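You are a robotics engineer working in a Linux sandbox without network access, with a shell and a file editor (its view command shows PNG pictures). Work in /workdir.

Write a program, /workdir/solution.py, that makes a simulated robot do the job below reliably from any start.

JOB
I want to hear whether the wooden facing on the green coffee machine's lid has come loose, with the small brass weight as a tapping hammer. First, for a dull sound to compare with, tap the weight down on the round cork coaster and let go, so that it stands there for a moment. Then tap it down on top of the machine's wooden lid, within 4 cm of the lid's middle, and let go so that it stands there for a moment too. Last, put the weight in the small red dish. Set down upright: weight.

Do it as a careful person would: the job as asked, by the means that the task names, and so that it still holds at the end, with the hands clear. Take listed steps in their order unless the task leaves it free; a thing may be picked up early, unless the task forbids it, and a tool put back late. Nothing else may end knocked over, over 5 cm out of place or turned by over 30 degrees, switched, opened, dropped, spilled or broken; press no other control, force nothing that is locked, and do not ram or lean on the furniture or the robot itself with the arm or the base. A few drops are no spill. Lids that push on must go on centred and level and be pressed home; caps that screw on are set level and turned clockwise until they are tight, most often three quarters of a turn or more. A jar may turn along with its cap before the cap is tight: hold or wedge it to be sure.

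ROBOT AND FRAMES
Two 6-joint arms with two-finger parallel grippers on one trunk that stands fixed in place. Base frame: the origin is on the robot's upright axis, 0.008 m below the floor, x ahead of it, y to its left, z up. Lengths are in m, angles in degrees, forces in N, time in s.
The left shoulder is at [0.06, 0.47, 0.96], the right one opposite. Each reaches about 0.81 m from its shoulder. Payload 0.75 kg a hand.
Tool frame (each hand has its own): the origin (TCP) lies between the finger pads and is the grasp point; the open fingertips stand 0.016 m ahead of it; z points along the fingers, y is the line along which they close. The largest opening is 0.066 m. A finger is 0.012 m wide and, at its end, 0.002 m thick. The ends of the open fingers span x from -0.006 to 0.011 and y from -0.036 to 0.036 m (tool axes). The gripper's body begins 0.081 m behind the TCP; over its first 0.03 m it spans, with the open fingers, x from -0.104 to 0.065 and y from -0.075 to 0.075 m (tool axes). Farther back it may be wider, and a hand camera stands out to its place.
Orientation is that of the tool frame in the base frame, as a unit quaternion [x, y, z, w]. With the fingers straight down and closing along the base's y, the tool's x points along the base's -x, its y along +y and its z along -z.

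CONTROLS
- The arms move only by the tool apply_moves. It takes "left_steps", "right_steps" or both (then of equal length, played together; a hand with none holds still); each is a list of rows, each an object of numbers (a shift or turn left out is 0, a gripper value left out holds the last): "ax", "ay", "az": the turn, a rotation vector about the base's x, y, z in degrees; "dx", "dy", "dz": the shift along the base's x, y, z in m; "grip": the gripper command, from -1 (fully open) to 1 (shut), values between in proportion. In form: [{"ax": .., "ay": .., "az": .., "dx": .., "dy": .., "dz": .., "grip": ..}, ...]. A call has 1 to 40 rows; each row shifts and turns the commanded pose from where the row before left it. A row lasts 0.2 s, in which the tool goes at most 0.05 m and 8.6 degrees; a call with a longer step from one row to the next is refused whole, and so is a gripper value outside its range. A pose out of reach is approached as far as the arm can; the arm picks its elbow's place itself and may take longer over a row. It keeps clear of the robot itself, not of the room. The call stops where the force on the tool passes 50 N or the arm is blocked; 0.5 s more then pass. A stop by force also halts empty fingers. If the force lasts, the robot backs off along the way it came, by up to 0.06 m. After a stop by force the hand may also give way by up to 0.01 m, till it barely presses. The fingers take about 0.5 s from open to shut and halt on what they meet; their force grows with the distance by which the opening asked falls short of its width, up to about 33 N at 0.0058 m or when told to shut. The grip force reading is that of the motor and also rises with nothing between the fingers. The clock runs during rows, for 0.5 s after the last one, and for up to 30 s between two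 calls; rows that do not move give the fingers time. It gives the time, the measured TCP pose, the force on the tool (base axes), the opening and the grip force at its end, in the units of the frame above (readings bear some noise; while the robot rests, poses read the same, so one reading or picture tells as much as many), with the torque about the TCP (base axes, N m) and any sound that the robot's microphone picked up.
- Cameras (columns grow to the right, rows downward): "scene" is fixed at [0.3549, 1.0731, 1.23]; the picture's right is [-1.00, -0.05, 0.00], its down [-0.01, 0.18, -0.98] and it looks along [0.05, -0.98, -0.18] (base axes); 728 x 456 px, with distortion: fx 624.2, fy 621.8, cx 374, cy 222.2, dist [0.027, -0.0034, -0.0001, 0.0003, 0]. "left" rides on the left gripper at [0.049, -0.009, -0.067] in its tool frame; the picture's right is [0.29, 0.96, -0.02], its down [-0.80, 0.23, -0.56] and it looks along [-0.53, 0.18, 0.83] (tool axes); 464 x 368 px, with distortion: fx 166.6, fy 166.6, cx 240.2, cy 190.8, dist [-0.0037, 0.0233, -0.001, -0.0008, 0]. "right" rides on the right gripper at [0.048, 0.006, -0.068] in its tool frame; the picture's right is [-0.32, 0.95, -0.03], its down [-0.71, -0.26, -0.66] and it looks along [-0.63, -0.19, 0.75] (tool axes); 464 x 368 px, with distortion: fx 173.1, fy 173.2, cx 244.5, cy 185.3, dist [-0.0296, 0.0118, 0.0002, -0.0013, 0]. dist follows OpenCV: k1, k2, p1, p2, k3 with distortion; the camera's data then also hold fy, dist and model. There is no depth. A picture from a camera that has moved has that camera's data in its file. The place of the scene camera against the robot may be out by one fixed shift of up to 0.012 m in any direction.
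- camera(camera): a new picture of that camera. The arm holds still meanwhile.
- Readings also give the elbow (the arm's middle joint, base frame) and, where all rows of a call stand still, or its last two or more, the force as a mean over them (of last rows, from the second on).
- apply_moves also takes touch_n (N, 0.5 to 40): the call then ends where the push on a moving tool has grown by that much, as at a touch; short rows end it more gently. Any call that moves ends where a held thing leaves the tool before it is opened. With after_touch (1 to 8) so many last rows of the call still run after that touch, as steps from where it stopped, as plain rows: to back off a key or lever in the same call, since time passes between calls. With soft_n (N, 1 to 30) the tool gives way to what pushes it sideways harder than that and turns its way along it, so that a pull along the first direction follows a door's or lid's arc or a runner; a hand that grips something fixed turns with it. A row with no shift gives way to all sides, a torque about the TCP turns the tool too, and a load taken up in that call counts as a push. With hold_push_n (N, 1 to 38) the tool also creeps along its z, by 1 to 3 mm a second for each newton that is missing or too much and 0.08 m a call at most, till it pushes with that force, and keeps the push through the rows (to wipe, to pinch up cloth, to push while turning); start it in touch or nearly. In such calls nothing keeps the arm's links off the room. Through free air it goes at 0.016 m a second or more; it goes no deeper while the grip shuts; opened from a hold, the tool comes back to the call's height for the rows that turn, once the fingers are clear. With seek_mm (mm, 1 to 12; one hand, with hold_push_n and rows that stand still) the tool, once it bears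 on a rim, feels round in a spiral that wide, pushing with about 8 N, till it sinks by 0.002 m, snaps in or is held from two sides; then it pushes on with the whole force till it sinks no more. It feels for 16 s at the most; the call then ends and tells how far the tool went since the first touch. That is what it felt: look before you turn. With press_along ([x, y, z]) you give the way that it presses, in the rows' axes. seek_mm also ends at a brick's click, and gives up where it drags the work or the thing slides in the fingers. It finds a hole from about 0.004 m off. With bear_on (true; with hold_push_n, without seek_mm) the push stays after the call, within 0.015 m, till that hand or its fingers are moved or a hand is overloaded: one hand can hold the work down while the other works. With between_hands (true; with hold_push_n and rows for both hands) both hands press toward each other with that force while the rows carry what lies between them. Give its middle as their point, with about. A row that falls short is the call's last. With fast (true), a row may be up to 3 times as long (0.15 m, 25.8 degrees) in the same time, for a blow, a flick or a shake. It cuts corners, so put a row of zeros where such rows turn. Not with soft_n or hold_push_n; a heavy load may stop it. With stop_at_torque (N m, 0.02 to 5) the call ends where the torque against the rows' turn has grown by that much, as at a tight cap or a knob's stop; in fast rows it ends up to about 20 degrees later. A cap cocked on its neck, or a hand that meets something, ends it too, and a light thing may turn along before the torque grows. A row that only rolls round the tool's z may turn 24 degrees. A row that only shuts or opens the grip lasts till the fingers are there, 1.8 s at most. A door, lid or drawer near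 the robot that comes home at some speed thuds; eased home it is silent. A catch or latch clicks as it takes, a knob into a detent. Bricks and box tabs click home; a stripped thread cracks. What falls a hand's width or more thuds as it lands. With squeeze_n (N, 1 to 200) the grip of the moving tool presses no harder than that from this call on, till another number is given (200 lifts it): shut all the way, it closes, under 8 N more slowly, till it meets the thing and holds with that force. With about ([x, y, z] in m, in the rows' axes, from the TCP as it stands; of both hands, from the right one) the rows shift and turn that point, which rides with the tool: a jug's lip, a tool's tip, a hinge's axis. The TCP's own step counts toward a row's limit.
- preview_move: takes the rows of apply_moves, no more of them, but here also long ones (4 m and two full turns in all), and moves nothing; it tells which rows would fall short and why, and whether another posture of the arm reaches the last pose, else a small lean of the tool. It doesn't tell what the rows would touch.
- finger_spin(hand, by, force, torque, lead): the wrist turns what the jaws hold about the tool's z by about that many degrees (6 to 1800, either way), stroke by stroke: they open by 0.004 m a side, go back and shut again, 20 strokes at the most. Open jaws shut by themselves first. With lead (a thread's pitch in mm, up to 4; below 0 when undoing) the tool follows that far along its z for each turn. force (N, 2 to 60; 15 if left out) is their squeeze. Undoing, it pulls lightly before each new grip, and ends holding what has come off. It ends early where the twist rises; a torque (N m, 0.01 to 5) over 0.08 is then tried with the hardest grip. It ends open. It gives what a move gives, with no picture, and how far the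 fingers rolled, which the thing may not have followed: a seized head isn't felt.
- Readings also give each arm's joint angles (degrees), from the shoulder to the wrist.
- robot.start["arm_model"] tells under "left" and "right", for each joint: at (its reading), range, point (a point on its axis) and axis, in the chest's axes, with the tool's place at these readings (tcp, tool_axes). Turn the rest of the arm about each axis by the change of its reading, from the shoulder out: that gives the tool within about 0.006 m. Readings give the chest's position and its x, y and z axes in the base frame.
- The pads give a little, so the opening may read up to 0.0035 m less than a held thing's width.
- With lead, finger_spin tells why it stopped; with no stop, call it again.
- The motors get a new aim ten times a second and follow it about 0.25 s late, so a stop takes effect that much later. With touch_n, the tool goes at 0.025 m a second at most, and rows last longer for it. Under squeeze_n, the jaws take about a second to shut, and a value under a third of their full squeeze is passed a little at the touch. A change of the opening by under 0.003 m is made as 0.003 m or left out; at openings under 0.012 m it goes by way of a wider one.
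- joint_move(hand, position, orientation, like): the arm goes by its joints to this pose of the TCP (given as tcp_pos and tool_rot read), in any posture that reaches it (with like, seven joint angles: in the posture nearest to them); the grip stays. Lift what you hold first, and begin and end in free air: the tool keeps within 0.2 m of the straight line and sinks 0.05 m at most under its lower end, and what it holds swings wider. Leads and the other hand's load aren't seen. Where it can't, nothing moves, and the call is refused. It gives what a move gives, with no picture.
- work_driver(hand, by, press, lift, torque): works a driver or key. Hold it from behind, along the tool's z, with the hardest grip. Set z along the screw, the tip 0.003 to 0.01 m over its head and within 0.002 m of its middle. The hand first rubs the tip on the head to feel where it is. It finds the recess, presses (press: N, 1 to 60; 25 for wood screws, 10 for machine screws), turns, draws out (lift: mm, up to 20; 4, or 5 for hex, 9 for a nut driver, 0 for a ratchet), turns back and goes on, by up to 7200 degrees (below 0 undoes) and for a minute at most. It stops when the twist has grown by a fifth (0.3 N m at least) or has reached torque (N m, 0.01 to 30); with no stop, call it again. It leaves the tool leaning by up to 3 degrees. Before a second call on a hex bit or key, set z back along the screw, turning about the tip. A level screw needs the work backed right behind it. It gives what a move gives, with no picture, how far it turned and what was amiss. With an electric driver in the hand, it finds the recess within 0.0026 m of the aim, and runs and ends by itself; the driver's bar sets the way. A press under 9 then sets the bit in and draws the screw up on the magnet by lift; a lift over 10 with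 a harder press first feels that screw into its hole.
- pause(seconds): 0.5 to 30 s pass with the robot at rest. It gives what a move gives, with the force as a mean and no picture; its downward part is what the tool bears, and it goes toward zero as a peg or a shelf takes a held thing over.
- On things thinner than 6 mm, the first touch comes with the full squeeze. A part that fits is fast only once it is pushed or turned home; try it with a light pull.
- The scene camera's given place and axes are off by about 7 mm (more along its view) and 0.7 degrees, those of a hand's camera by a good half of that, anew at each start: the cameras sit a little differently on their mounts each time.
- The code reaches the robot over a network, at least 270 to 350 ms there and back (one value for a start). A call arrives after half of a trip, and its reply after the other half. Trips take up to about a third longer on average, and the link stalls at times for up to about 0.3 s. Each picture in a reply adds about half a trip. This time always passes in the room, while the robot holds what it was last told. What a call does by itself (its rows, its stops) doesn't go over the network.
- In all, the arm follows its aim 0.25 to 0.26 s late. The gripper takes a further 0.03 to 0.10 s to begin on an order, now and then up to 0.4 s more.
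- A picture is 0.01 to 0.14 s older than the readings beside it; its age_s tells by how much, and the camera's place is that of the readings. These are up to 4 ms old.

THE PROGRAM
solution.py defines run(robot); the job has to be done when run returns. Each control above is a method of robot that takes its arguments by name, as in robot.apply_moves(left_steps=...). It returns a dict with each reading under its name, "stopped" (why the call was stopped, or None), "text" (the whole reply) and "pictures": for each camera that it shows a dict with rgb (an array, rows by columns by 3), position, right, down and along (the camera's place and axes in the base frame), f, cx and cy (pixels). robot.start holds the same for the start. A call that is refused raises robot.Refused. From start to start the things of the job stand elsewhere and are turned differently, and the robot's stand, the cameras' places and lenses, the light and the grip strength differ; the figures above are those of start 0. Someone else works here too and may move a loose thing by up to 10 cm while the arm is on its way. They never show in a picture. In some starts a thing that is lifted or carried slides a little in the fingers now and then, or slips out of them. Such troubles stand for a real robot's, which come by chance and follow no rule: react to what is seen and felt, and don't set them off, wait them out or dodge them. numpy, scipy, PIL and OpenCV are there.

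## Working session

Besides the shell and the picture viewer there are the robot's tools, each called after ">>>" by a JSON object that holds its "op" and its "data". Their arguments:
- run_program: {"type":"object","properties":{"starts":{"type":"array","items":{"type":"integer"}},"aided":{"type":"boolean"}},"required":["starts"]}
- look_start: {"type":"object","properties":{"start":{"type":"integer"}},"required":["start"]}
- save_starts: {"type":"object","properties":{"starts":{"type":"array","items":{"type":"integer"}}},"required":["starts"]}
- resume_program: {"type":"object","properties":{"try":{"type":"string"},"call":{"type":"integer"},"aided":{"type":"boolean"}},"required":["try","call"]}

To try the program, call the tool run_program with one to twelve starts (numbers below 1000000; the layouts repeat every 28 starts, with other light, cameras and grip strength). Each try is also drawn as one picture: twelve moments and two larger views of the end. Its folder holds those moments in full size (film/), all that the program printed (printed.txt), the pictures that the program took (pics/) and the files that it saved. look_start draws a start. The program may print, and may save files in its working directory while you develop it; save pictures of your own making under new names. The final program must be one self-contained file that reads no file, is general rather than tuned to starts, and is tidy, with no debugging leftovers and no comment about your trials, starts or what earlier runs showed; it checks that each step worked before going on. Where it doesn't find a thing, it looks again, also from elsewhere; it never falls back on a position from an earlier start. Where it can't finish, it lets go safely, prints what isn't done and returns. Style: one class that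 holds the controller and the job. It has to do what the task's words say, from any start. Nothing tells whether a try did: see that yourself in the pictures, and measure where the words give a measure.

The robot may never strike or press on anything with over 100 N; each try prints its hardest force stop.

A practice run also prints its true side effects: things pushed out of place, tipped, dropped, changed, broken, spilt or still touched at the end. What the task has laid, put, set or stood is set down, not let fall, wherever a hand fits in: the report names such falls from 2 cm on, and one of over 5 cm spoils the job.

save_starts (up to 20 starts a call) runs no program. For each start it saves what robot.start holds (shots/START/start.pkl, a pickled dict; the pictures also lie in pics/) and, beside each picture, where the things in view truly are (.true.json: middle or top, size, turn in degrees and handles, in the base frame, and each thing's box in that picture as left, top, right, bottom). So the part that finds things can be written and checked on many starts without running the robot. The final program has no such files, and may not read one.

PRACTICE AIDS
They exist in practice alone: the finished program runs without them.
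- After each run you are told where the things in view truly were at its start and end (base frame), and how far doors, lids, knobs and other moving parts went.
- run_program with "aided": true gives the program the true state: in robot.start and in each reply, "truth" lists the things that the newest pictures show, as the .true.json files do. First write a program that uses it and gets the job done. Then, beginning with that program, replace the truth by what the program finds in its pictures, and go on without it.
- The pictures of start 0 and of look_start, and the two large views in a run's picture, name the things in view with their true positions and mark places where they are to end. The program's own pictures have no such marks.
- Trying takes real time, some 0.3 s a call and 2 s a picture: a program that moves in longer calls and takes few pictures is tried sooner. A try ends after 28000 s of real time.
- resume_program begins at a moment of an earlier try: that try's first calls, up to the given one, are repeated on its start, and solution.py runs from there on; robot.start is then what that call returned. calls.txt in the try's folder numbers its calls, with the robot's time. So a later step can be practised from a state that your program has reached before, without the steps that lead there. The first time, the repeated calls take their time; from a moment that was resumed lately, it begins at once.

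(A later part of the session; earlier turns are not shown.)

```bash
                                           orientation=Rotation.from_matrix(axes).as_quat().tolist())
        arm.aim, arm.play = joints, np.zeros(6)

    def send(self, hand, rows):
        """Run rows; False where the arm was stopped or fell short."""
        for first in range(0, len(rows), 40):
            self.reply = self.robot.apply_moves(**{hand + "_steps": rows[first:first + 40]})
            if self.reply["stopped"] or "out of reach" in self.reply["text"]:
                return False
        return True

    def drive(self, hand, joints, pace=0.03):
        """Move straight in joint space, leading each joint by its friction."""
        arm = self.arms[hand]
        if arm.aim is None:
            self.take_aim(hand)
        start = self.joints(hand)
        change = joints - start
        lead = np.where(np.abs(change) > 0.06 * DEG, np.sign(change) * PLAY, arm.play)
        first = arm.aim + lead - arm.play
        last = first + change
        last[2], last[3], last[5] = max(last[2], 15 * DEG), 0, joints[5]
        sketch = [self.forward(hand, q) for q in np.linspace(first, last, 9)]
        length = 8 * max(max(np.linalg.norm(b[0] - a[0]) / pace, np.linalg.norm(turn_between(a[1], b[1])) / (7 * DEG))
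                         for a, b in zip(sketch, sketch[1:]))
        speeds = np.r_[0.5, np.ones(int(length)), 0.5] if length > 0.3 else np.ones(1)
        shares = np.r_[0, np.cumsum(speeds) / speeds.sum()]
        poses = [self.forward(hand, q) for q in [arm.aim, *(first + shares[:, None] * (last - first)), last]]
        rows = [dict(zip(("dx", "dy", "dz", "ax", "ay", "az"), np.r_[b[0] - a[0], turn_between(a[1], b[1]) / DEG].tolist()))
                for a, b in zip(poses, poses[1:])]
        arm.parked = False
        if not self.send(hand, rows):
            self.send(hand, [{"dz": 0.015}] * 3)
            arm.aim = None
            return False
        arm.aim, arm.play = last, np.clip(lead + joints - self.joints(hand), -PLAY, PLAY)
        return True

    def set_jaws(self, hand, opening, **options):
        rows = [{"grip": float(1 - 2 * opening / OPEN)}] + [{"dx": 0.0}] * 3
        self.reply = self.robot.apply_moves(**{hand + "_steps": rows}, **options)
        return self.reply[hand + "_width"]

    def clearance(self, points):
        """How far these points keep from the counter, the robot's stand, the machine and the dish."""
        gaps = [points[..., 2] - self.thing("counter")[2], box_distance(points, *ROBOT_STAND)]
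        if "lid" in self.known:
            pose = self.thing("lid")
            local = (points - pose[:3]) @ turn(UP * pose[3]) / pose[4]
            gaps += [box_distance(local, *box) for box in MACHINE]
        if "dish" in self.known:
            local = points - self.thing("dish")[:3]
            local = np.stack([np.linalg.norm(local[..., :2], axis=-1), local[..., 2]], -1)
            gaps.append(box_distance(local, (-1, -1), (0.042, 0.034)))
        return np.min(gaps)

    def travel(self, hand, goal):
        """Go to these joint angles: up first, down last, and drawn in where something is in the way."""
        shoulder, start = self.arms[hand].points[1], self.joints(hand)
        ends = [self.true_forward(hand, joints)[:2] for joints in (start, goal)]
        top = max(tcp[2] for tcp, _ in ends)
        body = np.vstack([HAND, OPEN_TIPS])

        def room(joints):
            tcp, axes, _ = self.true_forward(hand, joints)
            return self.clearance(tcp + body @ axes.T)

        routes = []
        for radius, rise in ((1.0, 0.0), (0.55, 0.0), (0.48, 0.02), (0.42, 0.04), (0.34, 0.06)):
            route = [start]
            for tcp, axes in ends:
                out = unit((tcp - shoulder) * [1, 1, 0])
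                via = np.r_[(shoulder + out * min(radius, (tcp - shoulder) @ out))[:2], top + rise]
                while np.linalg.norm(via - WRIST * axes[:, 2] - shoulder) > REACH:
                    via -= 0.005 * out
                if np.linalg.norm(via - tcp) > 0.03:
                    route.append(self.solve(hand, via, np.arctan2(axes[:, 2] @ out, -axes[2, 2]), np.zeros(3)))
            route.append(goal)
            least = min(room(q) for a, b in zip(route, route[1:]) for q in np.linspace(a, b, 15))
            routes.append((least, route))
            if least > min(0.04, room(start) - 0.004, room(goal) - 0.004):
                break
        pace = 0.04 if self.arms[hand].held is None else 0.03
        return all(self.drive(hand, joints, pace) for joints in max(routes, key=lambda r: r[0])[1][1:])

    def park(self, hand):
        arm = self.arms[hand]
        if not arm.parked and np.abs(self.joints(hand) - PARKED).max() > 5 * DEG:
            if not any(self.travel(hand, PARKED) for _ in range(3)):
                raise Unfinished(f"the {hand} arm is held up")
        arm.parked = True

    def give_room(self, hand):
        self.park(HANDS[1 - HANDS.index(hand)])

    # ------------------------------------------------------------------ cameras

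    def snap(self, camera):
        return self.make_view(camera, self.robot.camera(camera=camera)["pictures"][camera])

    def make_view(self, camera, picture):
        axes = Rotation.from_matrix(np.c_[picture["right"], picture["down"], picture["along"]]).as_matrix()
        view = SimpleNamespace(
            camera=camera, position=np.array(picture["position"], float), axes=axes,
            focal=np.array([picture["f"], picture.get("fy", picture["f"])]), centre=[picture["cx"], picture["cy"]],
            dist=picture.get("dist", np.zeros(5)), rgb=cv2.GaussianBlur(np.float32(picture["rgb"]), (0, 0), 0.7))
        if camera in HANDS:
            view.joints, view.opening = self.joints(camera), self.reply[camera + "_width"]
            tcp, tool, _ = self.forward(camera, view.joints)
            view.mount = tool.T @ (view.position - tcp), tool.T @ axes
        return view

    def true_mount(self, view, state):
        error = state[self.at[view.camera]]
        twist = turn(error[3:])
        return TIPS + twist @ (view.mount[0] + error[:3] - TIPS), twist @ view.mount[1]

    def camera_pose(self, view, state):
        if view.camera not in HANDS:
            error = state[self.at[view.camera]]
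            return view.position + error[:3], turn(error[3:]) @ view.axes
        tcp, tool, _ = self.true_forward(view.camera, view.joints, state)
        position, axes = self.true_mount(view, state)
        slack = state[self.at["slack"]]
        return tcp + tool @ position + slack[:3], turn(slack[3:]) @ tool @ axes

    def project(self, view, points, pose=None):
        position, axes = pose or self.camera_pose(view, self.state)
        local = (points - position) @ axes
        x, y = np.moveaxis(local[..., :2] / np.maximum(local[..., 2:], 0.003), -1, 0)
        k1, k2, p1, p2, k3 = view.dist
        r2 = np.minimum(x * x + y * y, 4.0)
        gain = 1 + r2 * (k1 + r2 * (k2 + r2 * k3)) + 2 * np.clip(p1 * y + p2 * x, -0.02, 0.02)
        return np.stack([x * gain + p2 * r2, y * gain + p1 * r2], -1) * view.focal + view.centre

    def calibrate(self, hand, views):
        """Find where the camera sits against the open fingers, from their dark outline."""
        points, along = [], []
        for side in (1, -1):
            back, front = np.array([-0.0013, side * 0.033, 0.0165]), np.array([0.0086, side * 0.033, 0.0165])
            outer = front + [0, side * 0.0018, 0]
            for a, b, count in ((back + [-0.0039, 0, -0.022], back, 10), (back, front, 4),
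                                (outer, outer + [0.0048, side * 0.0086, -0.022], 10)):
                points += list(np.linspace(a, b, count + 2)[1:-1])
                along += [side * (b - a)] * count
        points, best = np.array(points), np.zeros(3)
        for step, wide, deep in ((0.001, 10, 20), (0.00025, 5, 8)):
            across = np.arange(-wide, wide + 1) * step
            shifts = best + grid(across, across, np.arange(-deep, deep + 1) * step) @ views[0].mount[1].T
            score = 0
            for view in views:
                tangent = unit(self.project(view, points - best + np.array(along) * 0.01, view.mount)
                               - self.project(view, points - best, view.mount))
                inward, grey = 1.5 * tangent[:, ::-1] * [-1, 1], view.rgb.mean(-1)
                pixels = self.project(view, points - shifts[:, None], view.mount)
                inner, outer = sample(grey, pixels + inward), sample(grey, pixels - inward)
                score = score + np.clip((outer - inner) / (np.maximum(outer, inner) + 30), -0.1, 0.6).mean(-1)
            best = shifts[np.argmax(score)]
        self.state[self.at[hand][:3]] = best

    def prepare(self, view):
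        """Balance the colours on the white counter, and mark what the hand itself hides."""
        floor = grid(np.arange(0.26, 0.56, 0.01), np.arange(-0.2, 0.22, 0.01), [self.thing("counter")[2]])
        view.free = np.ones(view.rgb.shape[:2], np.float32)
        if view.camera in HANDS:
            mount, held = self.true_mount(view, self.state), self.arms[view.camera].held
            for side in (1, -1):
                finger = (FINGER + [0, view.opening / 2, 0]) * [1, side, 1]
                self.blot(view.free, self.project(view, finger, mount), 3)
            if held is not None:
                self.blot(view.free, self.project(view, held.foot + np.vstack(SHAPES["weight"]) @ held.axes.T, mount), 8)
        pixels = self.project(view, floor)
        colours = sample(view.rgb, pixels)[sample(view.free, pixels) > 0.99]
        colours = colours[(colours.max(1) < 245) & (colours.min(1) > np.maximum(60, 0.6 * colours.max(1)))]
        if view.camera in self.white:
            colours = colours[np.hypot(*tints(colours / self.white[view.camera])) < 0.12]
        if len(colours) > 60:
            self.white[view.camera] = np.median(colours, 0)
        view.colour = view.rgb / np.float32(self.white.get(view.camera, 160))
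        view.tints = tints(view.colour)

    @staticmethod
    def blot(mask, pixels, margin):
        hull = cv2.convexHull(np.int32(np.clip(pixels, -5000, 5000).round()))
        cv2.fillConvexPoly(mask, hull, 0)
        cv2.polylines(mask, [hull], True, 0, 2 * margin)

    # ------------------------------------------------------------------ finding things

    @staticmethod
    def likeness(name, red, yellow):
        """How well tints suit a thing, from 0 to 1."""
        crimson = ramp(red - 0.5 * np.maximum(yellow, 0), 0.2, 0.4)
        if name == "dish":
            return crimson
        if name == "weight":
            return ramp(yellow - 0.8 * np.abs(red), 0.05, 0.8)
        if name == "machine":
            return ramp(-red, 0.08, 0.2)
        return ramp(red + yellow, 0.25, 0.5) * ramp(red, 0.04, 0.14) * (1 - crimson)

    def search(self, view, free, name):
        """The pose at which the thing's colour best fills its shape and ends at its edge."""
        pose = self.thing(name)
        if name in self.known:
            span = np.arange(-0.132, 0.133, 0.004 if name == "lid" else 0.003)
            places = pose[:2] + grid(span, span)
            yaws = pose[3] + np.arange(-8, 9, 4) * DEG
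        else:
            places = grid(np.arange(0.16, 0.8, 0.005), np.arange(-0.42, 0.46, 0.005))
            yaws = np.pi + np.arange(-56, 57, 8) * DEG
        poses = np.c_[places, np.tile(pose[2:], (len(places), 1))]
        likeness, height = self.likeness(name, *view.tints), SHAPES[name][0][:, 2].max()
        if name == "weight":
            inner = rings(0.006, 0.005, 0.014, count=6)
        elif name == "lid":
            inner = grid(np.linspace(-0.058, 0.04, 6), [-0.02, 0, 0.02], [height])
            outer = np.vstack([grid(np.linspace(-0.06, 0.04, 6), [-0.044, 0.044], [height]),
                               grid([-0.078, 0.094], [-0.02, 0, 0.02], [height]), grid([0.07], [-0.03, 0.03], [height])])
        else:
            radius = SHAPES[name][0][:, 0].max()
            inner = np.vstack([rings(0.82 * radius, height, count=16), rings(0.4 * radius, height, count=6)])
            outer = rings(1.25 * radius, height, count=20)

        def mean(image, points):
            pixels = self.project(view, points)
            shown = sample(free, pixels) > 0.99
            return (sample(image, pixels) * shown).sum(-1) / np.maximum(shown.sum(-1), 1), shown.mean(-1)

        poses = poses[mean(likeness, self.placed(poses, inner[::3] * [0.5, 0.5, 1]))[0] > 0.2]
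        if not len(poses):
            return None
        if name == "lid":
            poses = np.repeat(poses, len(yaws), 0)
            poses[:, 3] = np.resize(yaws, len(poses))
        if name == "weight":
            middle = self.placed(poses, [0, 0, 0.013])
            sight = unit(middle - view.position)
            across, halo = unit(np.cross(sight, view.axes[:, 1])), rings(0.022, 0, count=14)
            around = middle + halo[:, :1] * across + halo[:, 1:2] * np.cross(sight, across)
        else:
            around = self.placed(poses, outer)
        (filled, shown), (spilt, shown_around) = mean(likeness, self.placed(poses, inner)), mean(likeness, around)
        score = (filled - spilt) * (np.minimum(shown, shown_around) > (0.6 if name == "weight" else 0.45))
        if name in self.known:
            score -= 0.08 * ramp(np.linalg.norm(poses[:, :2] - pose[:2], axis=1), 0, 0.03)
        elif name == "lid":
            casing = np.vstack([grid([-0.085, -0.12], [-0.02, 0.02], [0.227]), grid([-0.04, 0.04], [0], [0.15, 0.17])])
            score *= ramp(mean(self.likeness("machine", *view.tints), self.placed(poses, casing))[0], 0.1, 0.4)
        self.note("search", name, score.max())
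        return poses[score.argmax()] if score.max() > (0.15 if name == "weight" else 0.4) else None

    def outline(self, view, name, pose, state):
        """Points of the thing's shape on its silhouette, their pixels and outward normals."""
        camera = self.camera_pose(view, state)
        drawn = [np.float32(self.project(view, self.placed(pose, part), camera)) for part in SHAPES[name]]
        orders = [cv2.convexHull(pixels, returnPoints=False)[:, 0] for pixels in drawn]
        found = []
        for k, (part, pixels, order) in enumerate(zip(SHAPES[name], drawn, orders)):
            loop = np.r_[order, order[0]]
            run = np.r_[0, np.cumsum(np.linalg.norm(np.diff(pixels[loop], axis=0), axis=1))]
            marks = np.linspace(0, run[-1], 12 if k else 36, endpoint=False)
            points, ahead = (np.stack([np.interp(marks + d, run, c) for c in part[loop].T], -1) for d in (0, run[-1] / 500))
            here, there = (self.project(view, self.placed(pose, p), camera) for p in (points, ahead))
            for row in zip(points, here, unit(there - here)[:, ::-1] * [1, -1]):
                if all(cv2.pointPolygonTest(drawn[j][orders[j]], row[1].tolist(), True) < -2
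                       for j in range(len(drawn)) if j != k):
                    found.append(row)
        return [np.array(column) for column in zip(*found)]

    def edges(self, view, free, name, pose, state, reach):
        """Where the thing's colour ends along each normal of its outline, up to reach metres off."""
        points, pixels, normals = self.outline(view, name, pose, state)
        depth = (self.placed(pose, points) - view.position) @ view.axes[:, 2]
        span = np.clip(reach * view.focal[0] / np.maximum(depth, 0.03), 3.5, 16)
        track = pixels[:, None] + (span[:, None] * np.linspace(-1, 1, 41))[..., None] * normals[:, None]
        colours = sample(view.colour, track)
        mix = {"weight": (-0.5, 1), "coaster": (1, 1), "dish": (1, 0), "lid": (1.5, 0.3)}[name]

        def tint(colour):
            return np.stack(tints(colour), -1) @ mix

        inner, outer = np.median(colours[:, :10], 1), np.median(colours[:, -10:], 1)
        contrast = tint(inner) - tint(outer)
        excess = np.clip((tint(colours) - tint((inner + outer) / 2)[:, None]) / np.maximum(contrast, 0.05)[:, None], -0.3, 0.3)
        last = np.cumsum(excess, 1).argmax(1)
        good = (contrast > 0.15) & (last > 4) & (last < 35) & (sample(free, track).min(1) > 0.99)
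        rows = np.flatnonzero(good)
        return points[rows], (track[rows, last[rows]] + track[rows, last[rows] + 1]) / 2, normals[rows]

    def sight(self, view, name):
        """Look for one thing in a picture and fuse its outline; True where it was seen."""
        free = view.free.copy()
        if name != "weight" and "weight" in self.known:
            self.blot(free, self.project(view, self.placed(self.thing("weight"), np.vstack(SHAPES["weight"]))), 2)
        pose = self.search(view, free, name)
        if pose is None:
            return False
        own = [view.camera] + ([view.camera + " joints", view.camera + " sag", "slack"] if view.camera in HANDS else [])
        index = np.concatenate([self.at[key] for key in own + [name, "edge"]])
        self.forget(self.at["edge"], 0, 0.5)
        before = self.state.copy(), self.cov.copy()
        for moved in ((False, True) if name in self.known else (True,)):
            if moved:
                self.forget(self.at[name][[0, 1, 3]], pose[[0, 1, 3]], [0.1, 0.1, 0.3])
            state = self.state.copy()
            state[self.at[name]] = pose
            for reach in (0.008, 0.004):
                points, pixels, normals = self.edges(view, free, name, state[self.at[name]], state, reach)
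                if len(points) < 12:
                    break

                def misfit(x):
                    drawn = self.project(view, self.placed(x[self.at[name]], points), self.camera_pose(view, x))
                    return ((drawn - pixels) * normals).sum(1) + x[self.at["edge"]]

                state, cov, surprise, left = self.fuse(misfit, index, state)
            else:
                self.note("fit", name, view, pixels, moved, surprise, left, state)
                if surprise < 20 and np.median(np.abs(left)) < 1.0:
                    self.state, self.cov = state, cov
                    self.known.add(name)
                    return True
        self.state, self.cov = before
        return False

    def study(self, view, names=THINGS):
        """Fuse all that a picture shows; gives the names of the things seen."""
        self.forget(self.at["slack"], 0, [0.0005] * 3 + [0.15 * DEG] * 3)
        if view.camera in HANDS:
            index = self.at[view.camera + " joints"]
            self.cov[index, index] += (0.04 * DEG) ** 2
        self.prepare(view)
        self.note("view", view)
        carrying = any(arm.held is not None for arm in self.arms.values())
        skipped = {"weight": carrying, "lid": view.camera not in HANDS}
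        seen = {name for name in names if not skipped.get(name) and self.sight(view, name)}
        self.note("studied", view, seen)
        return seen

    def look(self, camera):
        return self.study(self.snap(camera))

    def overlook(self, hand, place, lean):
        """Take a picture from this place (y counts toward the hand's own side)."""
        self.give_room(hand)
        side = np.sign(self.arms[hand].points[1, 1])
        self.travel(hand, self.solve(hand, np.multiply(place, [1, side, 1]), lean * DEG))
        self.reply = self.robot.pause(seconds=0.5)
        return self.snap(hand)

    def survey(self):
        """Calibrate both hand cameras and find all four things."""
        self.study(self.snap("scene"))
        for hand in HANDS[::-1]:
            views = [self.overlook(hand, place, lean) for place, lean in (((0.27, 0.16, 1.16), 5), ((0.38, 0.12, 1.19), 22))]
            self.calibrate(hand, views)
            for view in views:
                self.study(view)
            self.bare_views += views
        for name in THINGS:
            if name not in self.known:
                self.find(name)

    def find(self, name):
        """Look for a thing anew, from several places."""
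        self.known.discard(name)
        for place, lean in (((0.30, 0.12, 1.12), 10), ((0.40, 0.20, 1.17), 15), ((0.26, 0.02, 1.05), 25)):
            for hand in sorted(HANDS, key=lambda h: self.arms[h].parked):
                if name in self.study(self.overlook(hand, place, lean)):
                    return
        raise Unfinished(f"the {name} is not to be seen")

    # ------------------------------------------------------------------ planning

    def slant(self, hand, place, lean):
        """The way in to a place, for each metre of height."""
        return UP - np.tan(lean / 2) * unit((place - self.arms[hand].points[1]) * [1, 1, 0])

    def awkwardness(self, hand, foot, lean):
        """What speaks against holding the weight there at this lean: stretch and tight room."""
        axes = self.leaning(hand, foot, lean)
        tcp = foot + PINCH_HEIGHT * UP - axes @ PINCH
        stretch = np.linalg.norm(tcp - WRIST * axes[:, 2] - self.arms[hand].points[1])
        way = np.array([0, 0.04, 0.08])[:, None, None] * self.slant(hand, foot, lean)
        room = self.clearance(tcp + HAND @ axes.T + way)
        if stretch > REACH or room < 0.003:
            return np.inf
        return (max(0, stretch - 0.585) / 0.008) ** 2 + (max(0, 0.03 - room) / 0.008) ** 2 + ((lean / DEG - 22) / 20) ** 2

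    def best_grip(self, source, target, steep):
        """The cost, hand and lean that serve both ends of a move best."""
        options = [(self.awkwardness(hand, source, lean) + self.awkwardness(hand, target, lean)
                    + 0.3 * self.arms[hand].parked, hand, lean)
                   for hand in HANDS for lean in np.arange(8, 25 if steep else 57, 2) * DEG]
        return min(options)

    def is_bare(self, place):
        points, bare = place + np.vstack([rings(r, 0, count=12) for r in (0.015, 0.035, 0.055)]), False
        for view in self.bare_views:
            pixels = self.project(view, points)
            colours = sample(view.colour, pixels)
            bare = bare | ((np.hypot(*tints(colours)) < 0.15) & (colours.min(-1) > 0.5) & (sample(view.free, pixels) > 0.99))
        return np.mean(bare) > 0.97

    def plan(self, target):
        """Where the weight goes next (the target, or first the counter), by which hand and lean."""
        source, seat = self.thing("weight")[:3], self.seat(target)
        in_dish = self.stands_on("dish", 0.04)
        cost, hand, lean = self.best_grip(source, seat, in_dish or target == "dish")
        if cost > 12:
            spots = [spot for spot in grid(np.arange(0.28, 0.47, 0.03), np.arange(-0.15, 0.16, 0.03), [self.thing("counter")[2]])
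                     if min(np.linalg.norm((spot - self.thing(name)[:3])[:2]) for name in ("coaster", "dish")) > 0.085
                     and self.is_bare(spot)]
            for spot in spots:
                first, second = self.best_grip(source, spot, in_dish), self.best_grip(spot, seat, target == "dish")
                if first[0] + second[0] + 6 < cost:
                    cost, (_, hand, lean) = first[0] + second[0] + 6, first
                    self.forget(self.at["counter"][:2], spot[:2], 0.001)
                    goal = "counter"
        if not np.isfinite(cost):
            raise Unfinished(f"no hand can take the weight to the {target}")
        return locals().get("goal", target), hand, lean

    # ------------------------------------------------------------------ the job

    def stands_on(self, name, radius):
        offset = self.thing("weight")[:3] - self.seat(name)
        return np.linalg.norm(offset[:2]) < radius and abs(offset[2]) < 0.02

    def holds(self, hand):
        return self.reply[hand + "_width"] > 0.006

    def approach(self, hand, name, where, lean, point, heights):
        """Come down over a thing, looking at each height; False where it is lost or has been moved."""
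        for step, height in enumerate(heights):
            place = where()
            joints = self.solve(hand, place + height * self.slant(hand, place, lean), lean, point)
            if not (self.drive(hand, joints, 0.015) if step else self.travel(hand, joints)):
                return False
            if self.arms[hand].held is not None and not self.holds(hand):
                return False
            seen = self.look(hand)
            if name != "counter" and name not in seen and name not in self.look(hand):
                if name == "weight" or step < 2:
                    self.known.discard(name)
                    return False
            if np.linalg.norm((where() - place)[:2]) > 0.02:
                return False
        return True

    def withdraw(self, hand, lean, height=0.07):
        place = self.tool_point(hand, PINCH)
        return self.drive(hand, self.solve(hand, place + height * self.slant(hand, place, lean), lean), 0.015)

    def pick(self, hand, lean):
        """Take the standing weight by its body and lift it."""
        def where():
            return self.thing("weight")[:3] + PINCH_HEIGHT * UP

        if not self.approach(hand, "weight", where, lean, PINCH, (0.085, 0.05, 0.03, 0.012)):
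            self.withdraw(hand, lean, 0.04)
            return False
        for height in (0.004, 0.0005, 0, 0, 0):
            self.drive(hand, self.solve(hand, where() + height * UP, lean))
            self.note("pinch", hand, where() - self.tool_point(hand, PINCH))
            if np.all(np.abs(where() - self.tool_point(hand, PINCH)) < [0.0015, 0.0015, 0.0012]):
                break
        if "weight" not in self.look(hand) or np.linalg.norm(where() - self.tool_point(hand, PINCH)) > 0.006:
            self.withdraw(hand, lean)
            return False
        if 0.017 < self.set_jaws(hand, 0, squeeze_n=200) < 0.028:
            tcp, axes, _ = self.true_forward(hand, self.joints(hand))
            up = unit(axes[2] * [1, 0, 1])
            middle = axes.T @ (where() - tcp) * [1, 0, 1]
            self.arms[hand].held = SimpleNamespace(foot=middle - PINCH_HEIGHT * up, lean=np.arctan2(-up[0], -up[2]),
                                                   axes=np.c_[np.cross([0, 1, 0], up), [0, 1, 0], up])
            self.known.discard("weight")
            self.withdraw(hand, lean)
            return True
        self.set_jaws(hand, OPEN)
        self.withdraw(hand, lean)
        return False

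    def touch_down(self, hand, name):
        """Lower the weight in small steps till it comes no lower, then take the push off."""
        arm, seat = self.arms[hand], self.seat(name)
        heights, leads = [], []
        for _ in range(30):
            heights.append(self.tool_point(hand, arm.held.foot)[2] - seat[2])
            leads.append(arm.aim - self.joints(hand))
            self.note("down", hand, self.tool_point(hand, arm.held.foot) - seat)
            count = 3 if heights[-1] < 0.005 else 6
            if len(heights) > count and heights[-1 - count] - heights[-1] < 0.002:
                excess = leads[-1] - leads[-1 - count]
                play, arm.play = arm.play, -np.sign(excess) * PLAY
                self.drive(hand, self.joints(hand) - excess)
                arm.play = play
                return True
            if heights[-1] < -0.015 or not self.holds(hand):
                break
            height = heights[-1] - 0.003
            place = seat + height * UP + max(height - 0.006, 0) * (self.slant(hand, seat, arm.held.lean) - UP)
            if not self.drive(hand, self.solve(hand, place, arm.held.lean, arm.held.foot)):
                break
        return False

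    def set_down(self, hand, name):
        """Stand the held weight on a thing, let go and see that it stays there."""
        arm = self.arms[hand]
        held = arm.held
        for _ in range(4):
            if not self.holds(hand):
                break
            if (self.approach(hand, name, lambda: self.seat(name), held.lean, held.foot, (0.085, 0.05, 0.022))
                    and self.touch_down(hand, name)):
                self.stand_weight(self.tool_point(hand, held.foot), name, 0.004)
                self.known.add("weight")
                self.set_jaws(hand, 0.036)
                arm.held = None
                self.withdraw(hand, held.lean, 0.05)
                self.set_jaws(hand, OPEN)
                self.reply = self.robot.pause(seconds=1.5)
                return "weight" in self.look(hand) and self.stands_on(name, SEAT_RADIUS[name])
            self.withdraw(hand, held.lean, 0.04)
        else:
            raise Unfinished(f"the weight can't be set down on the {name}")
        arm.held = None
        self.set_jaws(hand, OPEN)
        self.stand_weight(self.tool_point(hand, held.foot), "counter", 0.1)
        return False

    def bring(self, target):
        for _ in range(8):
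            for name in (target, "weight"):
                if name not in self.known:
                    self.find(name)
            goal, hand, lean = self.plan(target)
            self.note("plan", goal, hand, lean)
            self.give_room(hand)
            if self.pick(hand, lean) and self.set_down(hand, goal) and goal == target:
                return
        raise Unfinished(f"the weight did not get to the {target}")

    def run(self):
        steps = ["coaster", "lid", "dish"]
        try:
            self.survey()
            while steps:
                self.bring(steps[0])
                print(f"The weight stood on the {steps.pop(0)}.")
        except Unfinished as trouble:
            print(f"Not done: {', '.join(steps)} ({trouble}).")
        for hand in HANDS:
            self.park(hand)

    def note(self, *facts):
        pass


def run(robot):
    TapTest(robot).run()
E
cat > devtail.py <<'E'

# ======================= development wrapper =======================
import pickle, traceback
np.set_printoptions(precision=1, suppress=True, linewidth=200)
TRUE = {"weight": "hundred gram weight", "coaster": "cork coaster", "dish": "garlic dish", "lid": "capsule lid"}
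class Tap:
    def __init__(s, robot):
        s.r = robot; s.start = robot.start; s.Refused = robot.Refused; s.log = [("start", {}, robot.start)]; s.truth = {}; s.eat(robot.start)
    def eat(s, r):
        s.truth.update({t["name"]: t for t in r.get("truth", [])})
    def __getattr__(s, name):
        def call(**k):
            r = getattr(s.r, name)(**k); s.log.append((name, k, r)); s.eat(r)
            ex = [l for l in r["text"].split("\n") if not l.startswith(("left_", "right_", "time_s", "chest", "taken", "left joints allow", "right joints allow"))]
            if ex: OUT.append(f"#{len(s.log)-1} {name} t={r.get('time_s')} !! {ex}")
            return r
        return call
OUT = []
class Dev(TapTest):
    drawn = []
    def say(s, *a): OUT.append(f"#{len(s.robot.log)-1} " + " ".join(str(x) for x in a))
    def err(s, name):
        t = s.robot.truth.get(TRUE[name]); p = s.thing(name)
        if not t: return (p[:3] * 1e3).round(0)
        return (p[:3] + [0, 0, .229 * p[4]] - t["centre"] if name == "lid" else p[:3] - np.r_[t["centre"][:2], t["foot_top_z"][0]]) * 1e3
    def note(s, what, *f):
        w = s.robot.truth.get(TRUE["weight"]); wt = w and (w["centre"], w["foot_top_z"][0], w["tilt"]) or ""
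        if what == "view":
            s.im = cv2.resize(np.uint8(np.clip(f[0].rgb[..., ::-1] * (0.75 + 0.25 * f[0].free[..., None]), 0, 255)), None, fx=2, fy=2); s.line = []
        elif what == "search": s.line.append(f"{f[0][0]}:{f[1]:.2f}")
        elif what == "fit":
            name, view, pixels, moved, surprise, left, state = f
            s.line.append(f"({'M' if moved else ''}n{len(left)} s{surprise:.0f} r{np.median(np.abs(left)):.1f} e{state[s.at['edge']][0]:.1f})")
            for p in pixels: cv2.circle(s.im, tuple(int(v) for v in p * 2 + 1), 1, (255, 0, 255) if name == "weight" else (255, 255, 0), -1)
        elif what == "studied":
            s.say(f[0].camera, " ".join(s.line), "|", " ".join(f"{n[0]}{s.err(n)}" for n in sorted(f[1])))
            cv2.putText(s.im, f"#{len(s.robot.log)-1} {f[0].camera} {sorted(f[1])}", (5, 25), 0, .9, (0, 255, 255), 2)
            s.drawn.append((len(s.robot.log) - 1, s.im))
        elif what in ("down", "pinch"): s.say(what, f[1] * 1e3, "F", s.reply[f[0] + "_wrist_force"], s.reply[f[0] + "_width"], wt)
        elif what == "plan": s.say("PLAN", f[0], f[1], np.array(f[2:]) / DEG, s.seat(f[0]) * 1e3, "t", s.reply["time_s"], "k %.3f" % s.thing("weight")[4], wt)
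        else: s.say(what, *f, wt)
def run(robot):
    tap = Tap(robot); OUT.clear(); Dev.drawn = []
    try: Dev(tap).run()
    except Exception: OUT.append(traceback.format_exc()); print(OUT[-1][-600:])
    if hasattr(robot, "replay"): return
    open("notes.txt", "w").write("\n".join(OUT) + "\n"); pickle.dump(tap.log, open("log.pkl", "wb"))
    pickle.dump([(k, cv2.imencode(".jpg", im)[1]) for k, im in Dev.drawn], open("drawn.pkl", "wb"))
E
cat > show.py <<'E'
import sys,pickle,cv2,glob
from mont import mont
D=pickle.load(open(glob.glob(f'runs/{sys.argv[1]}/drawn.pkl')[0],'rb'));cols=int(sys.argv[2]);sc=float(sys.argv[3]);ks=[int(a) for a in sys.argv[4:]]
mont([cv2.imdecode(j,1) for k,j in D if not ks or k in ks],'tmp/a.png',cols,sc)
E
cat src.py devtail.py > solution.py; python3 -c "
import solution,pickle,numpy as np,time
class R: start=pickle.load(open('shots/0/start.pkl','rb'));Refused=Exception
for s in range(40):
    R.start=pickle.load(open(f'shots/{s}/start.pkl','rb'))
    import tab;R.start['truth']=list(tab.truth(s).values());np.set_printoptions(precision=0)
    t=solution.Dev(solution.Tap(R));t0=time.time();t.study(t.make_view('scene',R.start['pictures']['scene']));print(s,solution.OUT[-1][9:])
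print(time.time()-t0, t.solve('left',np.array([.38,.12,1.19]),.4)/solution.DEG)
"
```

```text
0 c:1.00 (Mn36 s1 r0.1 e-0.3) d:0.98 (Mn36 s0 r0.1 e-0.2) w:0.92 (Mn35 s0 r0.1 e-0.3) | c[ 6.  9. -5.] d[ 5.  6. -5.] w[ 6.  8. -5.]
1 c:1.00 (Mn36 s0 r0.0 e-0.1) d:0.95 (Mn33 s0 r0.1 e0.1) w:0.88 (Mn28 s0 r0.1 e-0.2) | c[5. 3. 2.] d[5. 2. 2.] w[4. 4. 2.]
2 c:0.90 (Mn36 s1 r0.1 e-0.2) d:0.93 (Mn33 s0 r0.1 e-0.1) w:0.91 (Mn31 s0 r0.1 e-0.2) | c[-0. -3. -4.] d[-3. -6. -4.] w[-1. -6. -4.]
3 c:0.91 (Mn36 s1 r0.1 e0.1) d:1.00 (Mn36 s1 r0.1 e0.2) w:0.83 (Mn35 s0 r0.1 e-0.1) | c[ 8.  6. 10.] d[ 5.  4. 10.] w[ 8.  6. 10.]
4 c:0.98 (Mn36 s0 r0.1 e-0.2) d:1.00 (Mn36 s0 r0.1 e0.1) w:0.34 (Mn26 s1 r0.1 e-0.5) | c[-5. -0.  4.] d[-9.  3.  4.] w[-6.  2.  4.]
5 c:1.00 (Mn36 s1 r0.1 e-0.2) d:0.95 (Mn33 s0 r0.1 e0.0) w:0.67 (Mn32 s0 r0.1 e-0.3) | c[-7. 10.  2.] d[-5.  9.  2.] w[-6.  9.  2.]
6 c:1.00 (Mn36 s0 r0.1 e-0.1) d:1.00 (Mn36 s0 r0.1 e0.1) w:0.35 (Mn22 s0 r0.1 e-0.2) | c[  6. -14.   6.] d[ 3. -9.  6.] w[  6. -12.   6.]
7 c:1.00 (Mn36 s1 r0.1 e-0.2) d:0.99 (Mn34 s0 r0.2 e0.1) w:0.89 (Mn34 s0 r0.1 e-0.3) | c[  3. -23.   2.] d[  2. -22.   2.] w[  3. -22.   2.]
8 c:1.00 (Mn36 s0 r0.0 e-0.1) d:0.99 (Mn34 s0 r0.1 e0.1) w:0.57 (Mn32 s0 r0.1 e-0.3) | c[ -9. -10.   4.] d[-10.  -9.   4.] w[ -9. -11.   4.]
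9 c:1.00 (Mn36 s0 r0.1 e0.0) d:0.99 (Mn36 s0 r0.2 e0.1) w:0.69 (Mn33 s0 r0.1 e-0.3) | c[  7. -36. -15.] d[  6. -34. -15.] w[  6. -31. -15.]
10 c:1.00 (Mn36 s1 r0.1 e-0.3) d:0.96 (Mn36 s1 r0.3 e-0.4) w:0.70 (Mn35 s0 r0.1 e-0.2) | c[ 6. 19. -2.] d[ 3.  8. -2.] w[ 6. 14. -2.]
11 c:1.00 (Mn36 s0 r0.1 e-0.1) d:0.98 (Mn33 s0 r0.1 e0.0) w:0.57 (Mn32 s0 r0.1 e-0.3) | c[-9. -6. -3.] d[-11.  -4.  -3.] w[-10.  -6.  -3.]
12 c:1.00 (Mn36 s0 r0.1 e0.0) d:1.00 (Mn34 s0 r0.2 e-0.1) w:0.97 (Mn33 s0 r0.1 e-0.2) | c[-16.  -2.  -4.] d[-15.  -4.  -4.] w[-15.  -4.  -4.]
13 c:1.00 (Mn36 s0 r0.0 e-0.1) d:0.93 (Mn34 s0 r0.2 e-0.1) w:0.94 (Mn32 s0 r0.1 e-0.3) | c[13.  5.  3.] d[11.  7.  3.] w[13.  7.  3.]
14 c:1.00 (Mn36 s0 r0.0 e-0.0) d:0.86 (Mn36 s0 r0.2 e-0.2) w:0.75 (Mn35 s0 r0.1 e-0.0) | c[13. -7. -2.] d[17. -5. -2.] w[14. -6. -2.]
15 c:0.99 (Mn36 s1 r0.1 e0.0) d:1.00 (Mn36 s1 r0.2 e0.1) w:0.28 (Mn25 s1 r0.2 e-0.3) | c[-16.  12.   2.] d[-15.  10.   2.] w[-13.  17.   2.]
16 c:1.00 (Mn36 s0 r0.1 e-0.1) d:1.00 (Mn35 s0 r0.1 e0.2) w:0.92 (Mn33 s0 r0.1 e-0.3) | c[ 8. -2.  2.] d[ 4. -7.  2.] w[ 7. -4.  2.]
17 c:1.00 (Mn36 s0 r0.1 e-0.1) d:0.98 (Mn36 s0 r0.3 e-0.1) w:0.88 (Mn34 s1 r0.3 e-0.4) | c[-6. 14. -8.] d[-6. 15. -8.] w[-4. 15. -8.]
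18 c:1.00 (Mn36 s0 r0.1 e-0.1) d:0.94 (Mn34 s1 r0.3 e-0.3) w:0.84 (Mn35 s0 r0.1 e-0.2) | c[-16.  -1.  -7.] d[-19.  -3.  -7.] w[-17.  -2.  -7.]
19 c:0.97 (Mn36 s1 r0.1 e0.1) d:1.00 (Mn36 s2 r0.1 e0.3) w:0.34 (Mn29 s1 r0.2 e-0.3) | c[ 19. -18.   2.] d[ 13. -15.   2.] w[ 16. -13.   2.]
20 c:0.96 (Mn36 s0 r0.1 e0.1) d:0.86 (Mn36 s0 r0.1 e-0.1) w:0.50 (Mn33 s0 r0.2 e-0.0) | c[-15. -46. -12.] d[-10. -52. -12.] w[-16. -43. -12.]
21 c:1.00 (Mn36 s0 r0.1 e-0.0) d:0.86 (Mn30 s2 r0.2 e0.3) w:0.66 (Mn30 s0 r0.1 e-0.3) | c[-9.  8. 12.] d[-8.  6. 12.] w[-9.  7. 12.]
22 c:1.00 (Mn36 s0 r0.1 e-0.1) d:0.98 (Mn36 s0 r0.2 e-0.1) w:0.87 (Mn33 s0 r0.1 e-0.2) | c[-8.  3.  8.] d[-7.  5.  8.] w[-7.  5.  8.]
23 c:1.00 (Mn36 s0 r0.1 e-0.1) d:1.00 (Mn36 s1 r0.1 e0.2) w:0.80 (Mn27 s1 r0.1 e-0.4) | c[ 3. -5.  3.] d[ 1. -7.  3.] w[ 5. -5.  3.]
24 c:1.00 (Mn36 s1 r0.1 e-0.2) d:0.92 (Mn33 s1 r0.1 e-0.3) w:0.98 (Mn35 s0 r0.1 e-0.2) | c[ 10. -31.  -3.] d[ 14. -30.  -3.] w[ 11. -29.  -3.]
25 c:0.98 (Mn36 s0 r0.1 e0.2) d:1.00 (Mn36 s0 r0.2 e0.2) w:0.71 (Mn33 s0 r0.1 e-0.2) | c[ 20. -43.   8.] d[ 22. -41.   8.] w[ 22. -44.   8.]
26 c:0.99 (Mn36 s0 r0.0 e0.0) d:1.00 (Mn36 s0 r0.2 e0.1) w:0.73 (Mn33 s0 r0.2 e-0.2) | c[  4.  -3. -15.] d[  5. -11. -15.] w[  5.  -7. -15.]
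27 c:0.96 (Mn36 s1 r0.0 e0.1) d:1.00 (Mn36 s0 r0.2 e0.0) w:0.44 (Mn30 s1 r0.2 e-0.4) | c[ -3. -19.  -4.] d[ -0. -14.  -4.] w[ -2. -14.  -4.]
28 c:1.00 (Mn36 s0 r0.1 e-0.1) d:0.97 (Mn34 s0 r0.1 e0.2) w:0.66 (Mn32 s0 r0.1 e-0.3) | c[  8. -12.  -0.] d[  8. -12.  -0.] w[  9. -12.  -0.]
29 c:1.00 (Mn36 s1 r0.1 e-0.2) d:1.00 (Mn35 s0 r0.1 e0.1) w:0.73 (Mn31 s1 r0.1 e-0.3) | c[-9. -9. -3.] d[ -9. -10.  -3.] w[-9. -8. -3.]
30 c:1.00 (Mn36 s0 r0.1 e-0.2) d:0.96 (Mn35 s0 r0.2 e-0.1) w:0.68 (Mn33 s0 r0.1 e-0.2) | c[10. -1.  3.] d[7. 3. 3.] w[ 6. -0.  3.]
31 c:1.00 (Mn36 s0 r0.1 e-0.0) d:0.99 (Mn34 s0 r0.1 e0.2) w:0.85 (Mn33 s0 r0.1 e-0.2) | c[-2. 27.  1.] d[-3. 20.  1.] w[-1. 23.  1.]
32 c:0.97 (Mn36 s1 r0.1 e-0.2) d:1.00 (Mn36 s0 r0.2 e0.0) w:0.25 (Mn22 s1 r0.2 e-0.3) | c[-6.  6.  5.] d[-10.   6.   5.] w[-7.  4.  5.]
33 c:1.00 (Mn36 s1 r0.1 e-0.1) d:0.86 (Mn29 s1 r0.1 e0.2) w:0.65 (Mn28 s1 r0.2 e-0.3) | c[ 9. 23. 10.] d[11. 23. 10.] w[10. 24. 10.]
34 c:1.00 (Mn36 s0 r0.1 e0.1) d:0.94 (Mn35 s0 r0.2 e-0.2) w:0.69 (Mn30 s0 r0.1 e-0.2) | c[14. -1.  7.] d[27. 10.  7.] w[20.  7.  7.]
35 c:0.97 (Mn36 s1 r0.1 e-0.3) d:0.95 (Mn34 s1 r0.2 e-0.0) w:0.76 (Mn32 s1 r0.2 e-0.5) | c[-3. 12.  5.] d[-5.  7.  5.] w[-2. 12.  5.]
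36 c:1.00 (Mn36 s0 r0.1 e-0.2) d:1.00 (Mn36 s0 r0.1 e0.0) w:0.88 (Mn32 s0 r0.1 e-0.3) | c[ 3. -8.  1.] d[ 1. -9.  1.] w[ 3. -8.  1.]
37 c:0.99 (Mn36 s0 r0.0 e0.1) d:1.00 (Mn34 s1 r0.2 e0.2) w:0.93 (Mn32 s0 r0.1 e-0.2) | c[ -2. -13.   1.] d[-5. -6.  1.] w[ -3. -10.   1.]
38 c:1.00 (Mn36 s0 r0.1 e-0.2) d:1.00 (Mn36 s0 r0.1 e0.1) w:0.63 (Mn28 s1 r0.3 e-0.4) | c[-10. -12.  -5.] d[-14. -15.  -5.] w[-10. -13.  -5.]
39 c:1.00 (Mn36 s0 r0.2 e0.0) d:0.93 (Mn32 s0 r0.2 e-0.1) w:0.86 (Mn35 s0 r0.1 e-0.2) | c[15. -2.  4.] d[25. -6.  5.] w[16. -2.  4.]
0.10251331329345703 [48. 15. 45. -0. 97. -0.]
```

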